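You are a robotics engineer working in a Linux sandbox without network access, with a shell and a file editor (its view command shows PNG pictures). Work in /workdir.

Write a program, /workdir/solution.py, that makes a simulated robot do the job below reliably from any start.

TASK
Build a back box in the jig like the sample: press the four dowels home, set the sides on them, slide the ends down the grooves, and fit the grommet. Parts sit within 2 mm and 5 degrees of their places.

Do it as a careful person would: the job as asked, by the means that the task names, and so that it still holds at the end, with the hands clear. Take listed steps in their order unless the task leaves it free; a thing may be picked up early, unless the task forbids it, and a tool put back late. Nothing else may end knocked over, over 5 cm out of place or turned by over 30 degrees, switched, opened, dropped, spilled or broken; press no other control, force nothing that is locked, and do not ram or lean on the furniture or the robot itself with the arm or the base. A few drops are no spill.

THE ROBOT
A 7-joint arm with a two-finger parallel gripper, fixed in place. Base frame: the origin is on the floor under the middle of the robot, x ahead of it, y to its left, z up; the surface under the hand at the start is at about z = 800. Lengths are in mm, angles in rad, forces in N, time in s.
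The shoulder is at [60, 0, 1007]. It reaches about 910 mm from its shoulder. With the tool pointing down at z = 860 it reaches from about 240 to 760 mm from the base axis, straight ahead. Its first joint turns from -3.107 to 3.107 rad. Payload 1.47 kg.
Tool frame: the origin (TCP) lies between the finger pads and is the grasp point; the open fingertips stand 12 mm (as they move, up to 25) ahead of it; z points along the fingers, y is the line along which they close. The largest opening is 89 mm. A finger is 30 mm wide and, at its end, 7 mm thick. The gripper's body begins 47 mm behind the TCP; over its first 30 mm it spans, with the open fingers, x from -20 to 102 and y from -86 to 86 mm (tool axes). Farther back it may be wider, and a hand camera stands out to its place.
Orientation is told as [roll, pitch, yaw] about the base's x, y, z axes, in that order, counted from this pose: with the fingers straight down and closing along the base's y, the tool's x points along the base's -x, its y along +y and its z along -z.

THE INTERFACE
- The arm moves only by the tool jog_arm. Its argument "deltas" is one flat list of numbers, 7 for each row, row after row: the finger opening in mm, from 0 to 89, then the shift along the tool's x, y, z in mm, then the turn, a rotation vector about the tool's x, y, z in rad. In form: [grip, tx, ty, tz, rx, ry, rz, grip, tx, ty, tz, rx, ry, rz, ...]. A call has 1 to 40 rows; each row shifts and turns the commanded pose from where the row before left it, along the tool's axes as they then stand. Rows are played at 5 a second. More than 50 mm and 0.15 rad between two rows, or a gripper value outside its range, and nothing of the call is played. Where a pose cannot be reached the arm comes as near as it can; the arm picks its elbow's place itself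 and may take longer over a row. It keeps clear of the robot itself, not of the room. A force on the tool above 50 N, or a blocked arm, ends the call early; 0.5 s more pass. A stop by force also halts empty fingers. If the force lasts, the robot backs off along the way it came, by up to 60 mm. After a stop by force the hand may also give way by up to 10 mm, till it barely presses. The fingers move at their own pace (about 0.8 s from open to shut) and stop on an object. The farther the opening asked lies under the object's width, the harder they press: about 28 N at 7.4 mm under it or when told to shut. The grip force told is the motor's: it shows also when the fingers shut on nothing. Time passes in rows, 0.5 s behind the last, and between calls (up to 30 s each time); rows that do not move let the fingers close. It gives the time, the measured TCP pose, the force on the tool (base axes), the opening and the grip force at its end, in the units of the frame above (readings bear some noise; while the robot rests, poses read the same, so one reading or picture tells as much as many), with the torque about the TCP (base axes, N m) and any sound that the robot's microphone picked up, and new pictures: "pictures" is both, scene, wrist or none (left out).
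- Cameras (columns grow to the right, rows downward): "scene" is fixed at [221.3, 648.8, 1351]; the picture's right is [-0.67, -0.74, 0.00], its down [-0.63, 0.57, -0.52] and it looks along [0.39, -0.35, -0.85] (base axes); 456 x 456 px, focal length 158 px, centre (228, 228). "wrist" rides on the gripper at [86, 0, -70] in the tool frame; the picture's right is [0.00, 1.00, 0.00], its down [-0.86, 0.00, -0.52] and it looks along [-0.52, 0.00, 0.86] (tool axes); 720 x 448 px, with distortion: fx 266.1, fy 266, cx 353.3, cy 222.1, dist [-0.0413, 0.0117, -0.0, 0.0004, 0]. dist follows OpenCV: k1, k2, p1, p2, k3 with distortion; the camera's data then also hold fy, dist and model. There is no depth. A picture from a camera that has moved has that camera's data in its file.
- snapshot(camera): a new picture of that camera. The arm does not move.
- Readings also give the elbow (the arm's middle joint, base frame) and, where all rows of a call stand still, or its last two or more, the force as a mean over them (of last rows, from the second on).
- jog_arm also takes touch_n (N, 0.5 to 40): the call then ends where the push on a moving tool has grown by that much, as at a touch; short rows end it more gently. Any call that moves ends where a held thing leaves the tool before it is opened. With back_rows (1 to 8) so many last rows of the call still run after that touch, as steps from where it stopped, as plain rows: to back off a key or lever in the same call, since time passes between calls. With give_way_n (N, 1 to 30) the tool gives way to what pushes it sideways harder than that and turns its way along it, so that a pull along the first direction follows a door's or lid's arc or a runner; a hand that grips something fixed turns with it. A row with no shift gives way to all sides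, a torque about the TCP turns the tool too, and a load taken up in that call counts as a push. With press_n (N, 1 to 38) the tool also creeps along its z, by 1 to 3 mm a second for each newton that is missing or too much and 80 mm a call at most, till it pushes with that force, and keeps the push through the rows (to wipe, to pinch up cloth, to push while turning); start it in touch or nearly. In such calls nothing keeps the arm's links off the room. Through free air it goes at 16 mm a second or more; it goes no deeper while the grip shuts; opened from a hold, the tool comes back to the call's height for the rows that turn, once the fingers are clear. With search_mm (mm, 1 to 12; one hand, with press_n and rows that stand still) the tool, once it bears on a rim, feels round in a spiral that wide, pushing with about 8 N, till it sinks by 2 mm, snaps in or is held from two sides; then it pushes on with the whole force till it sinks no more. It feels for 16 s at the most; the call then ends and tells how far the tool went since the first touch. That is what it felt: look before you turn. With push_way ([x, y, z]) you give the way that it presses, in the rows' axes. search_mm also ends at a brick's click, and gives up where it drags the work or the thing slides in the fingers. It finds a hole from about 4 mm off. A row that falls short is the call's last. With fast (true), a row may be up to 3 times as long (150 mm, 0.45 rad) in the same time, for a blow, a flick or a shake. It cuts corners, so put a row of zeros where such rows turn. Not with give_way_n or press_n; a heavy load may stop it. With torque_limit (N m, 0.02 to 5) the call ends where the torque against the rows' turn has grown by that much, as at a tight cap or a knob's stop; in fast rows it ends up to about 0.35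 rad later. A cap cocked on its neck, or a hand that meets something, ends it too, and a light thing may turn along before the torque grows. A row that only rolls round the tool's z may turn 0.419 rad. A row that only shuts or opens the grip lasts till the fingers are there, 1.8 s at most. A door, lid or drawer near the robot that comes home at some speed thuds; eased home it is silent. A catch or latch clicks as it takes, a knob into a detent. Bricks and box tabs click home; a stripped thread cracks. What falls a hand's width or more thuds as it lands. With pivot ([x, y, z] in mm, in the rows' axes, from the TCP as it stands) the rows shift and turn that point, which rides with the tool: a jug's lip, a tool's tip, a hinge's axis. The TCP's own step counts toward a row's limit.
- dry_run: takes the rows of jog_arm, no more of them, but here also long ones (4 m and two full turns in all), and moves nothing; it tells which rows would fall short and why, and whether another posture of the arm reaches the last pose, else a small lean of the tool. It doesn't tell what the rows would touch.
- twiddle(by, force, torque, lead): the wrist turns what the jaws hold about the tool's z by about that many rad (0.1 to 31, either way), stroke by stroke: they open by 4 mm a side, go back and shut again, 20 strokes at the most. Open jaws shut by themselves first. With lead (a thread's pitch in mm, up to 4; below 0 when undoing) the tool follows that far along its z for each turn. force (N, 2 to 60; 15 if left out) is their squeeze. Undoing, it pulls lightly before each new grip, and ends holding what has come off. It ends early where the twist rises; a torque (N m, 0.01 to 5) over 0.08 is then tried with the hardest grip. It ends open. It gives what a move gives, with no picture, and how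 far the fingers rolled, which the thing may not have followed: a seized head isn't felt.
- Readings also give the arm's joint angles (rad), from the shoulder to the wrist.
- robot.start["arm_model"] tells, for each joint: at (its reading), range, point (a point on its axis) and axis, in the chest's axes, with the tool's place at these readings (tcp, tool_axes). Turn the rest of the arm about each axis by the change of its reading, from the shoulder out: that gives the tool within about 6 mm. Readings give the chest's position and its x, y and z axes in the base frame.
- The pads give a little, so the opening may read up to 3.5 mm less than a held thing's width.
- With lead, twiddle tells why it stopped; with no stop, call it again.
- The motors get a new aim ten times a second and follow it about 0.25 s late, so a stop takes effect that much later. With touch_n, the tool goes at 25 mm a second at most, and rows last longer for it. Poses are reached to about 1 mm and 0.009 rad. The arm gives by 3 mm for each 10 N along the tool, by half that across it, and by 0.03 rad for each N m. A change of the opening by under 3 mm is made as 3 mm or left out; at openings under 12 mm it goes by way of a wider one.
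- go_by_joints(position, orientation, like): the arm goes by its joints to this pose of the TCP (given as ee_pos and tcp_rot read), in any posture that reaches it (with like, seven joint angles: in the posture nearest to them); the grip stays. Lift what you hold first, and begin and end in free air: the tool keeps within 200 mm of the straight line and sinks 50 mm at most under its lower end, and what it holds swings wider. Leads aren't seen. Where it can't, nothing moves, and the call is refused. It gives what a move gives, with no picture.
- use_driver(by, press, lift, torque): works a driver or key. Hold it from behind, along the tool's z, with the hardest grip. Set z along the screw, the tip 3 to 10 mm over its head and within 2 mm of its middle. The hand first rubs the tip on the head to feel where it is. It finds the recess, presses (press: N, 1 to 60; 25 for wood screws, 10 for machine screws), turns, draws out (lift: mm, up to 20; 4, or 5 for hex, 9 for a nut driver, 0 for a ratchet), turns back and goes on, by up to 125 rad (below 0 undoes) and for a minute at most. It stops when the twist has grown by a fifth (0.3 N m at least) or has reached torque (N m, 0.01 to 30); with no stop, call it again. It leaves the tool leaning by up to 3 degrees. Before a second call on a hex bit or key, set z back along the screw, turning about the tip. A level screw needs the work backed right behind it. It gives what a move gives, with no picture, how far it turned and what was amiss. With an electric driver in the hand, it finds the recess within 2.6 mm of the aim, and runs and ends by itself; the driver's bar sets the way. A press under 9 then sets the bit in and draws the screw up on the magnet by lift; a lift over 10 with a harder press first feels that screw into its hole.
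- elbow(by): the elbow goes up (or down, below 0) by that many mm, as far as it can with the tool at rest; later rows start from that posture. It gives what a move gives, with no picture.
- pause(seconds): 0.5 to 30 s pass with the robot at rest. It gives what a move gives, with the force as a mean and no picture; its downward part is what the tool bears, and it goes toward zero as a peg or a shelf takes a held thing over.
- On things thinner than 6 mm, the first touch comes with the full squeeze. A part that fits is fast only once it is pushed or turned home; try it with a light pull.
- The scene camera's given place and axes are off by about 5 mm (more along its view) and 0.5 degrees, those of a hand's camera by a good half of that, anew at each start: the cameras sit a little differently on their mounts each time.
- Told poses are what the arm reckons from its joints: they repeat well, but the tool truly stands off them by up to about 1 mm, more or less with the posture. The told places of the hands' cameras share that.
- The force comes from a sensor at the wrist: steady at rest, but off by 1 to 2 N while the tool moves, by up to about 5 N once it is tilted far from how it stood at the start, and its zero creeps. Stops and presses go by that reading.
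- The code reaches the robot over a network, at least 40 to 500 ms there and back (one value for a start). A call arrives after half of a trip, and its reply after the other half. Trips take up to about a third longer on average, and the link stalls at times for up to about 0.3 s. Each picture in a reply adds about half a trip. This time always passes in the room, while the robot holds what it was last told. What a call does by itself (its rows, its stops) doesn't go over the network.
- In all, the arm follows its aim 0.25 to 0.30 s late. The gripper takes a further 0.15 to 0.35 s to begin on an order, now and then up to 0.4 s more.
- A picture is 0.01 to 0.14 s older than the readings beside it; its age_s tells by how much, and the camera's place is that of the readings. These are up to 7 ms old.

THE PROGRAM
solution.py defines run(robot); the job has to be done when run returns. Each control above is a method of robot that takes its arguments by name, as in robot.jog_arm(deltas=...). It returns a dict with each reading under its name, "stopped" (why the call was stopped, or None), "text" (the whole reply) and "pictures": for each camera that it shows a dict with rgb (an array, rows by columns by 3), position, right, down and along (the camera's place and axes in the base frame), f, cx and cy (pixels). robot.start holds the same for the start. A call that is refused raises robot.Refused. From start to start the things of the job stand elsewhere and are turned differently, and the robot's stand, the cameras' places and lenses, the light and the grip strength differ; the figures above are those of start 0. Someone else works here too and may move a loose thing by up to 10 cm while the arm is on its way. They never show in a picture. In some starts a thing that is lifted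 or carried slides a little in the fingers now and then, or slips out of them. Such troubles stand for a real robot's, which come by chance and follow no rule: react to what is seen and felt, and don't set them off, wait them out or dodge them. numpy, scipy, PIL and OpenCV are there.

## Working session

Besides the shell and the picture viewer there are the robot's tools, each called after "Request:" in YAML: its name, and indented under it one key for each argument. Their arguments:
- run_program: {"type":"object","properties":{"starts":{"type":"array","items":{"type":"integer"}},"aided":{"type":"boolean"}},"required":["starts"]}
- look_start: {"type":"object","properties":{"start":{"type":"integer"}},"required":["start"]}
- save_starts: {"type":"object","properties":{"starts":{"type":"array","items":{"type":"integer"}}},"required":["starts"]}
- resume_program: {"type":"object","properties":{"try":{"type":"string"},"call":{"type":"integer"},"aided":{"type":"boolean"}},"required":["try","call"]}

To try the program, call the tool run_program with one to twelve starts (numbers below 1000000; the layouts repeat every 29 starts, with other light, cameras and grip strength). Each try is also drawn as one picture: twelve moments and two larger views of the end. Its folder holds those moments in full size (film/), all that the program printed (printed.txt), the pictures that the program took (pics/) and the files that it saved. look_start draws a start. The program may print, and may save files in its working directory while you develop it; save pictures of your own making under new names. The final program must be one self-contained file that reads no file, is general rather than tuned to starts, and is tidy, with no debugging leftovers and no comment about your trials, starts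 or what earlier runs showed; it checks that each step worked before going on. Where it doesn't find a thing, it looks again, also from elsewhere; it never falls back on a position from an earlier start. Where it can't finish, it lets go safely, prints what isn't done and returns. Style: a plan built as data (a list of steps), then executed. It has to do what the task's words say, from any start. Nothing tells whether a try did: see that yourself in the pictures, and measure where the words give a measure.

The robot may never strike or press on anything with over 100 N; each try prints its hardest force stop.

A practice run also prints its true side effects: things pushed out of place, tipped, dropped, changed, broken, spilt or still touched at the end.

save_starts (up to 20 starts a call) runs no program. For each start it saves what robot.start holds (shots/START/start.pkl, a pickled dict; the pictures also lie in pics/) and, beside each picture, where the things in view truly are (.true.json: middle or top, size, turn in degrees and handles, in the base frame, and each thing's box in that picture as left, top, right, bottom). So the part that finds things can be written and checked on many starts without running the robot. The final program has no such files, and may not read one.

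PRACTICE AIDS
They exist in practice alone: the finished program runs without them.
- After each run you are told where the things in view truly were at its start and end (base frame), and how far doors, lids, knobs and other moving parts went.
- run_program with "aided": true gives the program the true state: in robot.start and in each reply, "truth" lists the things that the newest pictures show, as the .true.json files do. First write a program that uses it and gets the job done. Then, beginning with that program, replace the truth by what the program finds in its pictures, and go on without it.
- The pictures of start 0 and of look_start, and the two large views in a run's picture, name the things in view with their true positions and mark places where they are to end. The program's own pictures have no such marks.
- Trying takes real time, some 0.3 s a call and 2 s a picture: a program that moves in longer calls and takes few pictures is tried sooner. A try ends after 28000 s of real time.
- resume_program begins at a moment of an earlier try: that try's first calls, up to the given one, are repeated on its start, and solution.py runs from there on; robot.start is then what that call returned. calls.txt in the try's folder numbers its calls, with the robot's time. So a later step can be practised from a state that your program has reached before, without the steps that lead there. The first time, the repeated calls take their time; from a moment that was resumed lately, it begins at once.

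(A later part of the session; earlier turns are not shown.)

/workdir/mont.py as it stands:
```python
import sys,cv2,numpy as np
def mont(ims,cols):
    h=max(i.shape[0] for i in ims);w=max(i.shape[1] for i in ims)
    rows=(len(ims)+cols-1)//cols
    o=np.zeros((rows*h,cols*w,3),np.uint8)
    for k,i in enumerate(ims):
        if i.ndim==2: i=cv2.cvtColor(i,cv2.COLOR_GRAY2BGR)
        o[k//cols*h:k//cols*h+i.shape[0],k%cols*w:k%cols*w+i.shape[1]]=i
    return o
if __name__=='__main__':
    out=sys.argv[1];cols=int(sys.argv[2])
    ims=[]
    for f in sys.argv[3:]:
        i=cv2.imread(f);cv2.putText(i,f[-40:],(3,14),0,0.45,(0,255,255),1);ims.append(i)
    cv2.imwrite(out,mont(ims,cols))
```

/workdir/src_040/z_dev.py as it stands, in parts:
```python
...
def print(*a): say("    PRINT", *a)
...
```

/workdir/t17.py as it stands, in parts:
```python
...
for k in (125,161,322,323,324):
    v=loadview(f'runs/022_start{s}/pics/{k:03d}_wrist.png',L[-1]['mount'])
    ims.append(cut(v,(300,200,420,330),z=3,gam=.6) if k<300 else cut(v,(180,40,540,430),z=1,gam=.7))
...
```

View /workdir/m158.png

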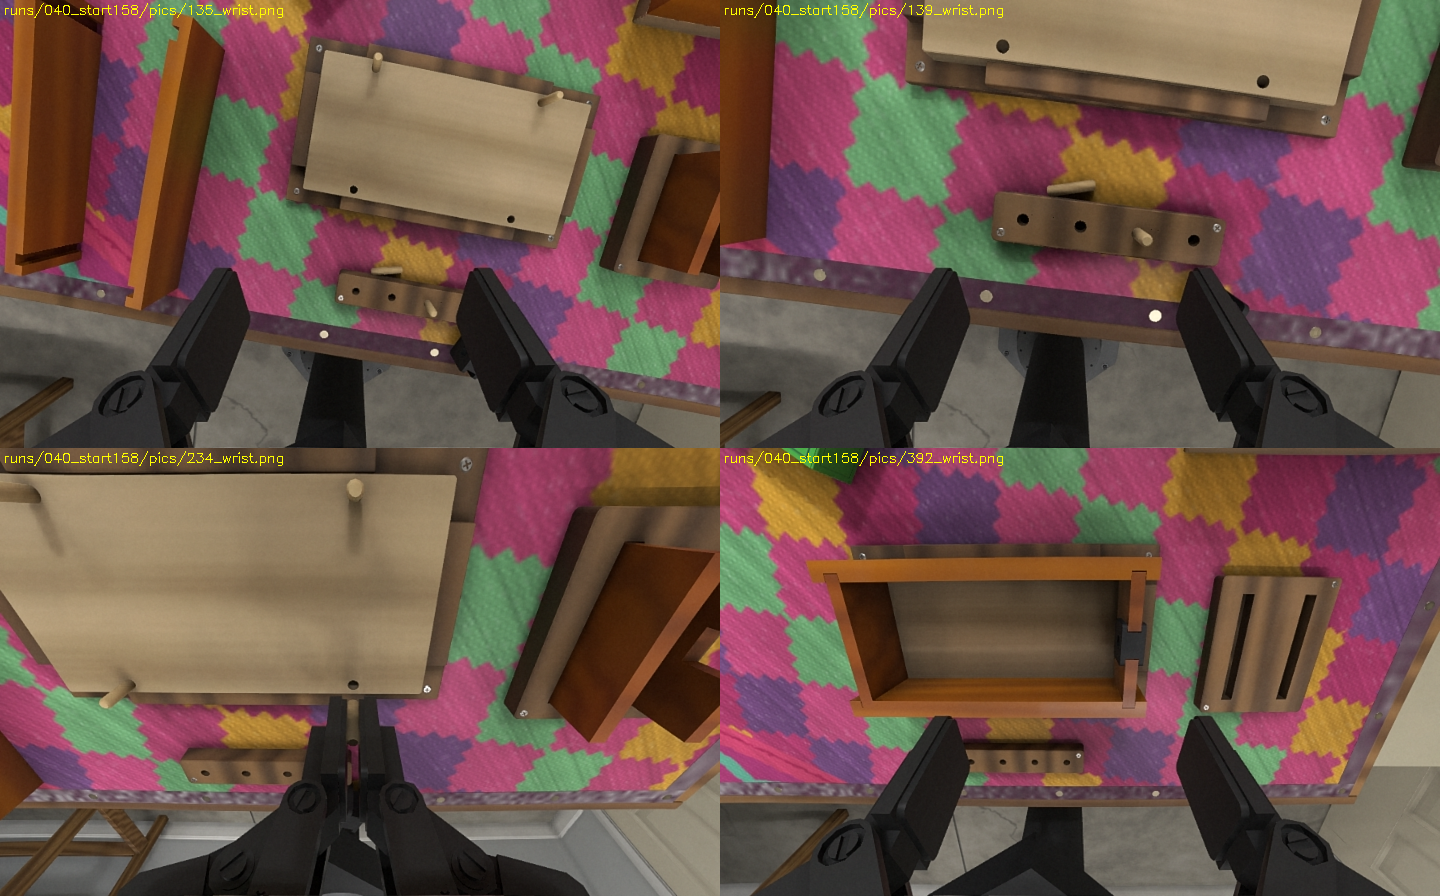

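Request:
run_program:
  starts: [164,165,166,167,168,169,170,171,172,173,177,180]

```text
start 164: the program ran to its end; ended at 1057 s after 367 calls; force stops 0; side effects: none; picture: runs/041_start164/film.png
truly, at the start (base frame, mm): grooved side middle [304.0, 648.0, 821.0], turned 42.0 degrees; grooved side middle [251.0, 703.0, 821.0], turned -129.0 degrees; plain end middle [543.0, 407.0, 825.0], turned -47.0 degrees; notched end middle [576.0, 372.0, 825.0], turned -47.0 degrees; cable grommet middle [571.0, 241.0, 813.0], turned -108.0 degrees; wooden dowel middle [308.0, 497.0, 817.0], turned -47.0 degrees; wooden dowel middle [329.0, 475.0, 817.0], turned -47.0 degrees; wooden dowel middle [349.0, 453.0, 817.0], turned -47.0 degrees; wooden dowel middle [370.0, 431.0, 817.0], turned -47.0 degrees; plywood back middle [430.0, 550.0, 811.0], turned -47.0 degrees
truly, at the end (base frame, mm): grooved side middle [463.0, 580.0, 837.0], turned 133.0 degrees; grooved side middle [398.0, 520.0, 837.0], turned -47.0 degrees; plain end middle [371.0, 614.0, 837.0], turned -47.0 degrees; notched end middle [491.0, 486.0, 837.0], turned -47.0 degrees; cable grommet middle [490.0, 485.0, 844.0], turned -46.0 degrees; plywood back middle [430.0, 550.0, 811.0], turned -47.0 degrees; four-switch carton middle [482.0, 732.0, 815.0], turned 97.0 degrees; two-socket carton middle [474.0, 790.0, 815.0], turned 97.0 degrees; three-socket carton middle [574.0, 738.0, 829.0], turned -85.0 degrees; sample box middle [708.0, 502.0, 826.0], turned -47.0 degrees; two-socket carton middle [351.0, 867.0, 815.0], turned -83.0 degrees; two-socket carton middle [468.0, 849.0, 815.0], turned -83.0 degrees
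truly, parts that move: shipping carton lid turns from 0 (shut) to 170 (open) degrees: -0 at the start, -0 to -0 on the way, -0 at the end
near side: stopped in row 6: the held thing left the tool; the commanded pose is now the measured one
near side: the near side is not where it was
grommet: stopped in row 12: the held thing left the tool; the commanded pose is now the measured one
The box is built.

start 165: the program ran to its end; ended at 625 s after 282 calls; force stops 0; side effects: none; picture: runs/041_start165/film.png
truly, at the start (base frame, mm): grooved side middle [221.0, 618.0, 821.0], turned 105.0 degrees; grooved side middle [329.0, 406.0, 821.0], turned 128.0 degrees; plain end middle [519.0, 294.0, 825.0], turned -48.0 degrees; notched end middle [551.0, 258.0, 825.0], turned -48.0 degrees; cable grommet middle [573.0, 391.0, 813.0], turned 70.0 degrees; wooden dowel middle [287.0, 390.0, 817.0], turned -48.0 degrees; wooden dowel middle [307.0, 368.0, 817.0], turned -48.0 degrees; wooden dowel middle [327.0, 346.0, 817.0], turned -48.0 degrees; wooden dowel middle [347.0, 323.0, 817.0], turned -48.0 degrees; plywood back middle [410.0, 440.0, 811.0], turned -48.0 degrees; four-switch carton middle [467.0, 620.0, 815.0], turned 96.0 degrees; two-socket carton middle [340.0, 759.0, 815.0], turned -84.0 degrees; two-socket carton middle [461.0, 679.0, 815.0], turned 95.0 degrees
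truly, at the end (base frame, mm): grooved side middle [378.0, 411.0, 837.0], turned -48.0 degrees; grooved side middle [443.0, 469.0, 837.0], turned 132.0 degrees; plain end middle [352.0, 506.0, 837.0], turned -49.0 degrees; notched end middle [469.0, 374.0, 837.0], turned -48.0 degrees; cable grommet middle [469.0, 374.0, 844.0], turned 132.0 degrees; plywood back middle [410.0, 440.0, 811.0], turned -48.0 degrees; four-switch carton middle [467.0, 620.0, 815.0], turned 96.0 degrees; two-socket carton middle [461.0, 679.0, 815.0], turned 95.0 degrees; three-socket carton middle [560.0, 623.0, 829.0], turned -86.0 degrees; sample box middle [687.0, 384.0, 826.0], turned -48.0 degrees; two-socket carton middle [340.0, 759.0, 815.0], turned -84.0 degrees; two-socket carton middle [456.0, 738.0, 815.0], turned -84.0 degrees
truly, parts that move: shipping carton lid turns from 0 (shut) to 170 (open) degrees: -0 at the start, -0 to -0 on the way, -0 at the end
The box is built.

start 166: the program ran to its end; ended at 666 s after 282 calls; force stops 0; side effects: none; picture: runs/041_start166/film.png
truly, at the start (base frame, mm): grooved side middle [218.0, 685.0, 821.0], turned -155.0 degrees; grooved side middle [325.0, 555.0, 821.0], turned 141.0 degrees; plain end middle [547.0, 448.0, 825.0], turned -43.0 degrees; notched end middle [582.0, 415.0, 825.0], turned -43.0 degrees; cable grommet middle [617.0, 332.0, 813.0], turned 70.0 degrees; wooden dowel middle [306.0, 522.0, 817.0], turned -43.0 degrees; wooden dowel middle [328.0, 501.0, 817.0], turned -43.0 degrees; wooden dowel middle [350.0, 481.0, 817.0], turned -43.0 degrees; wooden dowel middle [372.0, 460.0, 817.0], turned -43.0 degrees; plywood back middle [425.0, 583.0, 811.0], turned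 -43.0 degrees
truly, at the end (base frame, mm): grooved side middle [394.0, 551.0, 837.0], turned -43.0 degrees; grooved side middle [454.0, 615.0, 837.0], turned 137.0 degrees; plain end middle [360.0, 643.0, 837.0], turned -43.0 degrees; notched end middle [488.0, 523.0, 837.0], turned -43.0 degrees; cable grommet middle [488.0, 523.0, 844.0], turned 137.0 degrees; plywood back middle [424.0, 583.0, 811.0], turned -43.0 degrees; four-switch carton middle [464.0, 768.0, 815.0], turned 101.0 degrees; two-socket carton middle [453.0, 826.0, 815.0], turned 101.0 degrees; three-socket carton middle [556.0, 780.0, 829.0], turned -81.0 degrees; sample box middle [705.0, 553.0, 826.0], turned -43.0 degrees; two-socket carton middle [325.0, 894.0, 815.0], turned -79.0 degrees; two-socket carton middle [442.0, 884.0, 815.0], turned -79.0 degrees
truly, parts that move: shipping carton lid turns from 0 (shut) to 170 (open) degrees: -0 at the start, -0 to -0 on the way, -0 at the end
The box is built.

start 167: the program ran to its end; ended at 725 s after 278 calls; force stops 0; side effects: none; picture: runs/041_start167/film.png
truly, at the start (base frame, mm): grooved side middle [331.0, 621.0, 821.0], turned 24.0 degrees; grooved side middle [293.0, 716.0, 821.0], turned 23.0 degrees; plain end middle [612.0, 390.0, 825.0], turned -49.0 degrees; notched end middle [644.0, 353.0, 825.0], turned -49.0 degrees; cable grommet middle [642.0, 255.0, 813.0], turned -173.0 degrees; wooden dowel middle [381.0, 489.0, 817.0], turned -49.0 degrees; wooden dowel middle [401.0, 466.0, 817.0], turned -49.0 degrees; wooden dowel middle [421.0, 443.0, 817.0], turned -49.0 degrees; wooden dowel middle [440.0, 421.0, 817.0], turned -49.0 degrees
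truly, at the end (base frame, mm): grooved side middle [539.0, 565.0, 837.0], turned 131.0 degrees; grooved side middle [472.0, 507.0, 837.0], turned -49.0 degrees; plain end middle [447.0, 602.0, 837.0], turned -49.0 degrees; notched end middle [563.0, 469.0, 837.0], turned -49.0 degrees; cable grommet middle [563.0, 470.0, 844.0], turned 131.0 degrees; plywood back middle [505.0, 536.0, 811.0], turned -49.0 degrees; four-switch carton middle [565.0, 716.0, 815.0], turned 95.0 degrees; two-socket carton middle [560.0, 775.0, 815.0], turned 94.0 degrees; three-socket carton middle [657.0, 718.0, 829.0], turned -87.0 degrees; sample box middle [781.0, 477.0, 826.0], turned -49.0 degrees; two-socket carton middle [440.0, 856.0, 815.0], turned -85.0 degrees; two-socket carton middle [555.0, 834.0, 815.0], turned -85.0 degrees
truly, parts that move: shipping carton lid turns from 0 (shut) to 170 (open) degrees: -0 at the start, -0 to -0 on the way, -0 at the end
The box is built.

start 168: the program ran to its end; ended at 588 s after 269 calls; force stops 0; side effects: none; picture: runs/041_start168/film.png
truly, at the start (base frame, mm): grooved side middle [118.0, 614.0, 821.0], turned -140.0 degrees; grooved side middle [-9.0, 746.0, 821.0], turned -44.0 degrees; plain end middle [363.0, 372.0, 825.0], turned -45.0 degrees; notched end middle [397.0, 338.0, 825.0], turned -45.0 degrees; cable grommet middle [472.0, 397.0, 813.0], turned -53.0 degrees; sample box middle [525.0, 472.0, 826.0], turned -45.0 degrees; plywood back middle [245.0, 511.0, 811.0], turned -45.0 degrees
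truly, at the end (base frame, mm): grooved side middle [277.0, 542.0, 837.0], turned 135.0 degrees; grooved side middle [215.0, 480.0, 837.0], turned -45.0 degrees; plain end middle [183.0, 573.0, 837.0], turned -45.0 degrees; notched end middle [308.0, 449.0, 837.0], turned -45.0 degrees; cable grommet middle [308.0, 448.0, 844.0], turned -45.0 degrees; plywood back middle [245.0, 511.0, 811.0], turned -45.0 degrees; four-switch carton middle [291.0, 695.0, 815.0], turned 99.0 degrees; two-socket carton middle [282.0, 753.0, 815.0], turned 99.0 degrees; three-socket carton middle [383.0, 703.0, 829.0], turned -83.0 degrees; sample box middle [525.0, 472.0, 826.0], turned -45.0 degrees; two-socket carton middle [156.0, 825.0, 815.0], turned -81.0 degrees; two-socket carton middle [273.0, 811.0, 815.0], turned -81.0 degrees
truly, parts that move: shipping carton lid turns from 0 (shut) to 170 (open) degrees: -0 at the start, -0 to -0 on the way, -0 at the end
The box is built.

start 169: the program ran to its end; ended at 618 s after 286 calls; force stops 0; side effects: none; picture: runs/041_start169/film.png
truly, at the start (base frame, mm): grooved side middle [395.0, 201.0, 821.0], turned 61.0 degrees; grooved side middle [297.0, 344.0, 821.0], turned -45.0 degrees; plain end middle [658.0, -33.0, 825.0], turned -43.0 degrees; notched end middle [693.0, -65.0, 825.0], turned -43.0 degrees; cable grommet middle [683.0, 93.0, 813.0], turned 53.0 degrees; wooden dowel middle [418.0, 40.0, 817.0], turned -43.0 degrees; wooden dowel middle [440.0, 20.0, 817.0], turned -43.0 degrees; wooden dowel middle [461.0, 0.0, 817.0], turned -43.0 degrees; wooden dowel middle [483.0, -21.0, 817.0], turned -43.0 degrees; plywood back middle [536.0, 102.0, 811.0], turned -43.0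 degrees
truly, at the end (base frame, mm): grooved side middle [566.0, 134.0, 837.0], turned 137.0 degrees; grooved side middle [506.0, 69.0, 837.0], turned -43.0 degrees; plain end middle [472.0, 161.0, 837.0], turned -43.0 degrees; notched end middle [600.0, 41.0, 837.0], turned -43.0 degrees; cable grommet middle [600.0, 41.0, 844.0], turned 137.0 degrees; plywood back middle [536.0, 101.0, 811.0], turned -43.0 degrees; four-switch carton middle [575.0, 287.0, 815.0], turned 101.0 degrees; two-socket carton middle [563.0, 345.0, 815.0], turned 101.0 degrees; three-socket carton middle [667.0, 299.0, 829.0], turned -81.0 degrees; sample box middle [816.0, 73.0, 826.0], turned -43.0 degrees; two-socket carton middle [435.0, 412.0, 815.0], turned -79.0 degrees; two-socket carton middle [552.0, 403.0, 815.0], turned -79.0 degrees
truly, parts that move: shipping carton lid turns from 0 (shut) to 170 (open) degrees: -0 at the start, -0 to -0 on the way, -0 at the end
The box is built.

start 170: the program ran to its end; ended at 653 s after 278 calls; force stops 0; side effects: none; picture: runs/041_start170/film.png
truly, at the start (base frame, mm): grooved side middle [159.0, 580.0, 821.0], turned -139.0 degrees; grooved side middle [210.0, 545.0, 821.0], turned 51.0 degrees; plain end middle [485.0, 330.0, 825.0], turned -47.0 degrees; notched end middle [518.0, 295.0, 825.0], turned -47.0 degrees; cable grommet middle [374.0, 256.0, 813.0], turned 38.0 degrees; wooden dowel middle [271.0, 399.0, 817.0], turned -47.0 degrees; wooden dowel middle [291.0, 377.0, 817.0], turned -47.0 degrees; wooden dowel middle [312.0, 355.0, 817.0], turned -47.0 degrees; plywood back middle [373.0, 473.0, 811.0], turned -47.0 degrees; sample box middle [651.0, 423.0, 826.0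], turned -47.0 degrees
truly, at the end (base frame, mm): grooved side middle [341.0, 443.0, 837.0], turned -47.0 degrees; grooved side middle [406.0, 503.0, 837.0], turned 133.0 degrees; plain end middle [314.0, 537.0, 837.0], turned -47.0 degrees; notched end middle [433.0, 409.0, 837.0], turned -47.0 degrees; cable grommet middle [434.0, 409.0, 844.0], turned -47.0 degrees; plywood back middle [374.0, 473.0, 811.0], turned -47.0 degrees; four-switch carton middle [427.0, 655.0, 815.0], turned 97.0 degrees; two-socket carton middle [419.0, 713.0, 815.0], turned 96.0 degrees; three-socket carton middle [519.0, 660.0, 829.0], turned -85.0 degrees; sample box middle [651.0, 423.0, 826.0], turned -47.0 degrees; two-socket carton middle [297.0, 791.0, 815.0], turned -83.0 degrees; two-socket carton middle [413.0, 772.0, 815.0], turned -83.0 degrees
truly, parts that move: shipping carton lid turns from 0 (shut) to 170 (open) degrees: -0 at the start, -0 to -0 on the way, -0 at the end
The box is built.

start 171: the program ran to its end; ended at 634 s after 282 calls; force stops 1, the hardest at 50 N; side effects: none; picture: runs/041_start171/film.png
truly, at the start (base frame, mm): grooved side middle [376.0, 629.0, 821.0], turned 38.0 degrees; grooved side middle [261.0, 677.0, 821.0], turned 48.0 degrees; plain end middle [603.0, 323.0, 825.0], turned -49.0 degrees; notched end middle [634.0, 287.0, 825.0], turned -49.0 degrees; cable grommet middle [482.0, 367.0, 813.0], turned -160.0 degrees; wooden dowel middle [371.0, 421.0, 817.0], turned -49.0 degrees; wooden dowel middle [391.0, 399.0, 817.0], turned -49.0 degrees; wooden dowel middle [411.0, 376.0, 817.0], turned -49.0 degrees; wooden dowel middle [430.0, 354.0, 817.0], turned -49.0 degrees; plywood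 back middle [495.0, 470.0, 811.0], turned -49.0 degrees
truly, at the end (base frame, mm): grooved side middle [528.0, 498.0, 837.0], turned 131.0 degrees; grooved side middle [462.0, 440.0, 837.0], turned -49.0 degrees; plain end middle [437.0, 535.0, 837.0], turned -49.0 degrees; notched end middle [553.0, 403.0, 837.0], turned -49.0 degrees; cable grommet middle [553.0, 403.0, 844.0], turned 131.0 degrees; plywood back middle [495.0, 469.0, 811.0], turned -49.0 degrees; four-switch carton middle [554.0, 650.0, 815.0], turned 95.0 degrees; two-socket carton middle [548.0, 709.0, 815.0], turned 95.0 degrees; three-socket carton middle [646.0, 652.0, 829.0], turned -87.0 degrees; sample box middle [771.0, 412.0, 826.0], turned -49.0 degrees; two-socket carton middle [428.0, 789.0, 815.0], turned -85.0 degrees; two-socket carton middle [544.0, 767.0, 815.0], turned -85.0 degrees
truly, parts that move: shipping carton lid turns from 0 (shut) to 170 (open) degrees: -0 at the start, -0 to -0 on the way, -0 at the end
The box is built.

start 172: the program ran to its end; ended at 616 s after 280 calls; force stops 0; side effects: none; picture: runs/041_start172/film.png
truly, at the start (base frame, mm): grooved side middle [433.0, 551.0, 821.0], turned 52.0 degrees; grooved side middle [304.0, 613.0, 821.0], turned -175.0 degrees; plain end middle [668.0, 285.0, 825.0], turned -48.0 degrees; notched end middle [700.0, 250.0, 825.0], turned -48.0 degrees; cable grommet middle [713.0, 447.0, 813.0], turned 174.0 degrees; wooden dowel middle [436.0, 381.0, 817.0], turned -48.0 degrees; wooden dowel middle [456.0, 359.0, 817.0], turned -48.0 degrees; wooden dowel middle [476.0, 336.0, 817.0], turned -48.0 degrees; wooden dowel middle [496.0, 314.0, 817.0], turned -48.0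 degrees
truly, at the end (base frame, mm): grooved side middle [592.0, 460.0, 837.0], turned 132.0 degrees; grooved side middle [526.0, 401.0, 837.0], turned -48.0 degrees; plain end middle [500.0, 496.0, 837.0], turned -48.0 degrees; notched end middle [617.0, 365.0, 837.0], turned -48.0 degrees; cable grommet middle [617.0, 365.0, 844.0], turned 132.0 degrees; plywood back middle [559.0, 431.0, 811.0], turned -48.0 degrees; four-switch carton middle [616.0, 611.0, 815.0], turned 96.0 degrees; two-socket carton middle [610.0, 670.0, 815.0], turned 95.0 degrees; three-socket carton middle [708.0, 615.0, 829.0], turned -86.0 degrees; sample box middle [836.0, 376.0, 826.0], turned -48.0 degrees; two-socket carton middle [489.0, 750.0, 815.0], turned -84.0 degrees; two-socket carton middle [605.0, 729.0, 815.0], turned -84.0 degrees
truly, parts that move: shipping carton lid turns from 0 (shut) to 170 (open) degrees: -0 at the start, -0 to -0 on the way, -0 at the end
The box is built.

start 173: the program ran to its end; ended at 705 s after 279 calls; force stops 0; side effects: none; picture: runs/041_start173/film.png
truly, at the start (base frame, mm): grooved side middle [371.0, 466.0, 821.0], turned 133.0 degrees; grooved side middle [282.0, 636.0, 821.0], turned -174.0 degrees; plain end middle [584.0, 341.0, 825.0], turned -50.0 degrees; notched end middle [615.0, 304.0, 825.0], turned -50.0 degrees; cable grommet middle [638.0, 531.0, 813.0], turned -127.0 degrees; wooden dowel middle [354.0, 442.0, 817.0], turned -50.0 degrees; wooden dowel middle [373.0, 419.0, 817.0], turned -50.0 degrees; wooden dowel middle [393.0, 396.0, 817.0], turned -50.0 degrees; wooden dowel middle [412.0, 373.0, 817.0], turned -50.0 degrees
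truly, at the end (base frame, mm): grooved side middle [511.0, 517.0, 837.0], turned 130.0 degrees; grooved side middle [444.0, 460.0, 837.0], turned -50.0 degrees; plain end middle [421.0, 556.0, 837.0], turned -50.0 degrees; notched end middle [534.0, 421.0, 837.0], turned -50.0 degrees; cable grommet middle [534.0, 421.0, 844.0], turned -50.0 degrees; plywood back middle [478.0, 489.0, 811.0], turned -50.0 degrees; four-switch carton middle [539.0, 668.0, 815.0], turned 94.0 degrees; two-socket carton middle [535.0, 727.0, 815.0], turned 94.0 degrees; three-socket carton middle [632.0, 669.0, 829.0], turned -88.0 degrees; sample box middle [753.0, 427.0, 826.0], turned -50.0 degrees; two-socket carton middle [415.0, 809.0, 815.0], turned -86.0 degrees; two-socket carton middle [531.0, 786.0, 815.0], turned -85.0 degrees
truly, parts that move: shipping carton lid turns from 0 (shut) to 170 (open) degrees: -0 at the start, -0 to -0 on the way, -0 at the end
The box is built.

start 177: the program ran to its end; ended at 882 s after 362 calls; force stops 0; side effects: none; picture: runs/041_start177/film.png
truly, at the start (base frame, mm): grooved side middle [365.0, 461.0, 821.0], turned -47.0 degrees; grooved side middle [410.0, 677.0, 821.0], turned 161.0 degrees; plain end middle [668.0, 343.0, 825.0], turned -49.0 degrees; notched end middle [699.0, 306.0, 825.0], turned -49.0 degrees; cable grommet middle [698.0, 212.0, 813.0], turned 116.0 degrees; wooden dowel middle [437.0, 443.0, 817.0], turned -49.0 degrees; wooden dowel middle [457.0, 420.0, 817.0], turned -49.0 degrees; wooden dowel middle [476.0, 397.0, 817.0], turned -49.0 degrees; wooden dowel middle [496.0, 374.0, 817.0], turned -49.0 degrees
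truly, at the end (base frame, mm): grooved side middle [595.0, 518.0, 837.0], turned 131.0 degrees; grooved side middle [528.0, 461.0, 837.0], turned -50.0 degrees; plain end middle [504.0, 557.0, 837.0], turned -50.0 degrees; notched end middle [619.0, 423.0, 837.0], turned -49.0 degrees; cable grommet middle [619.0, 422.0, 844.0], turned 131.0 degrees; plywood back middle [562.0, 490.0, 811.0], turned -49.0 degrees; four-switch carton middle [622.0, 670.0, 815.0], turned 95.0 degrees; two-socket carton middle [617.0, 728.0, 815.0], turned 94.0 degrees; three-socket carton middle [714.0, 671.0, 829.0], turned -87.0 degrees; sample box middle [837.0, 430.0, 826.0], turned -49.0 degrees; two-socket carton middle [497.0, 810.0, 815.0], turned -85.0 degrees; two-socket carton middle [613.0, 787.0, 815.0], turned -85.0 degrees
truly, parts that move: shipping carton lid turns from 0 (shut) to 170 (open) degrees: -0 at the start, -0 to -0 on the way, -0 at the end
dowel 1: the dowel 1 is not on its seat
The box is built.

start 180: the program ran to its end; ended at 688 s after 293 calls; force stops 0; side effects: none; picture: runs/041_start180/film.png
truly, at the start (base frame, mm): grooved side middle [342.0, 620.0, 821.0], turned 43.0 degrees; grooved side middle [324.0, 657.0, 821.0], turned -139.0 degrees; plain end middle [595.0, 423.0, 825.0], turned -48.0 degrees; notched end middle [627.0, 388.0, 825.0], turned -48.0 degrees; cable grommet middle [585.0, 592.0, 813.0], turned 179.0 degrees; wooden dowel middle [362.0, 517.0, 817.0], turned -48.0 degrees; wooden dowel middle [382.0, 494.0, 817.0], turned -48.0 degrees; wooden dowel middle [402.0, 472.0, 817.0], turned -48.0 degrees; wooden dowel middle [422.0, 450.0, 817.0], turned -48.0 degrees
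truly, at the end (base frame, mm): grooved side middle [517.0, 597.0, 837.0], turned 132.0 degrees; grooved side middle [452.0, 538.0, 837.0], turned -48.0 degrees; plain end middle [426.0, 633.0, 837.0], turned -48.0 degrees; notched end middle [544.0, 503.0, 837.0], turned -48.0 degrees; cable grommet middle [544.0, 503.0, 844.0], turned 133.0 degrees; plywood back middle [485.0, 568.0, 811.0], turned -48.0 degrees; four-switch carton middle [540.0, 749.0, 815.0], turned 96.0 degrees; two-socket carton middle [533.0, 807.0, 815.0], turned 96.0 degrees; three-socket carton middle [632.0, 753.0, 829.0], turned -86.0 degrees; sample box middle [762.0, 515.0, 826.0], turned -48.0 degrees; two-socket carton middle [411.0, 885.0, 815.0], turned -84.0 degrees; two-socket carton middle [527.0, 866.0, 815.0], turned -84.0 degrees
truly, parts that move: shipping carton lid turns from 0 (shut) to 170 (open) degrees: -0 at the start, -0 to -0 on the way, -0 at the end
The box is built.
```

```bash
cd /workdir && cmp solution.py sol_040.py && python3 - <<'E'
import numpy as np
D={164:([430,550,-47],[463,580,133],[398,520,-47],[371,614,-47],[491,486,-47],[490,485,-46]),
165:([410,440,-48],[443,469,132],[378,411,-48],[352,506,-49],[469,374,-48],[469,374,132]),
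166:([424,583,-43],[454,615,137],[394,551,-43],[360,643,-43],[488,523,-43],[488,523,137]),
167:([505,536,-49],[539,565,131],[472,507,-49],[447,602,-49],[563,469,-49],[563,470,131]),
168:([245,511,-45],[277,542,135],[215,480,-45],[183,573,-45],[308,449,-45],[308,448,-45]),
169:([536,101,-43],[566,134,137],[506,69,-43],[472,161,-43],[600,41,-43],[600,41,137]),
170:([374,473,-47],[406,503,133],[341,443,-47],[314,537,-47],[433,409,-47],[434,409,-47]),
171:([495,469,-49],[528,498,131],[462,440,-49],[437,535,-49],[553,403,-49],[553,403,131]),
172:([559,431,-48],[592,460,132],[526,401,-48],[500,496,-48],[617,365,-48],[617,365,132]),
173:([478,489,-50],[511,517,130],[444,460,-50],[421,556,-50],[534,421,-50],[534,421,-50]),
177:([562,490,-49],[595,518,131],[528,461,-50],[504,557,-50],[619,423,-49],[619,422,131]),
180:([485,568,-48],[517,597,132],[452,538,-48],[426,633,-48],[544,503,-48],[544,503,133])}
W=[(0,44),(0,-44),(-88,0),(88,0),(88,0)]
for s,(b,*P) in D.items():
    a=np.radians(b[2]);R=np.array([[np.cos(a),-np.sin(a)],[np.sin(a),np.cos(a)]])
    print(s,max(round(float(np.linalg.norm((np.array(p[:2])-b[:2])@R-w)),1) for p,w in zip(P,W)),max(abs((p[2]-b[2]+90)%180-90) for p in P),end=' | ')
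E
echo; grep -nE "#dev|DEV|open\(|pickle|truth|note\(|trace\(" solution.py | head -3
P=($(ls runs/041_start177/pics/*_wrist.png)); echo ${#P[@]}; ls runs/041_start177/pics | grep wrist.png | tr '\n' ' ' | sed 's/_wrist.png//g'
```

```text
164 1.1 1 | 165 1.1 1 | 166 0.4 0 | 167 0.8 0 | 168 1.1 0 | 169 0.8 0 | 170 1.1 0 | 171 0.5 0 | 172 1.1 0 | 173 0.8 0 | 177 1.7 1 | 180 0.8 1 | 
79
000 001 003 005 006 008 010 012 014 017 019 020 022 023 025 026 028 030 031 033 035 036 038 042 045 078 080 081 082 084 085 086 088 089 090 094 103 104 106 107 108 110 111 114 124 125 126 127 129 130 131 134 138 170 175 178 209 212 215 242 245 248 278 282 287 311 315 318 336 340 343 360 363 366 385 388 391 407 408 
```

```bash
cd /workdir && d=runs/041_start177/pics; python3 mont.py m177.png 2 $d/081_wrist.png $d/248_wrist.png $d/287_wrist.png $d/407_wrist.png
```

```text
(no output)
```

View /workdir/m177.png

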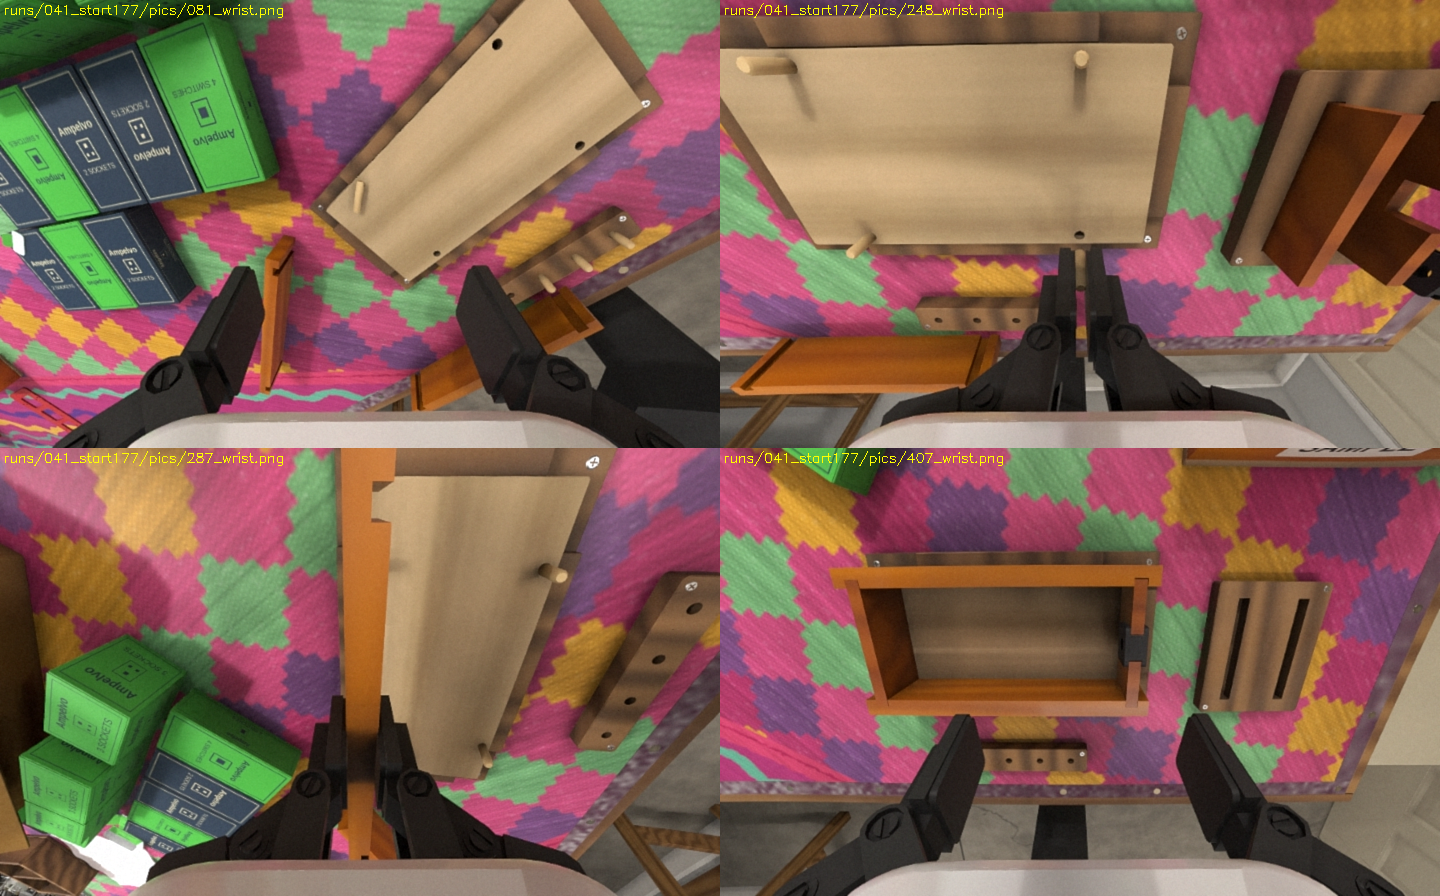

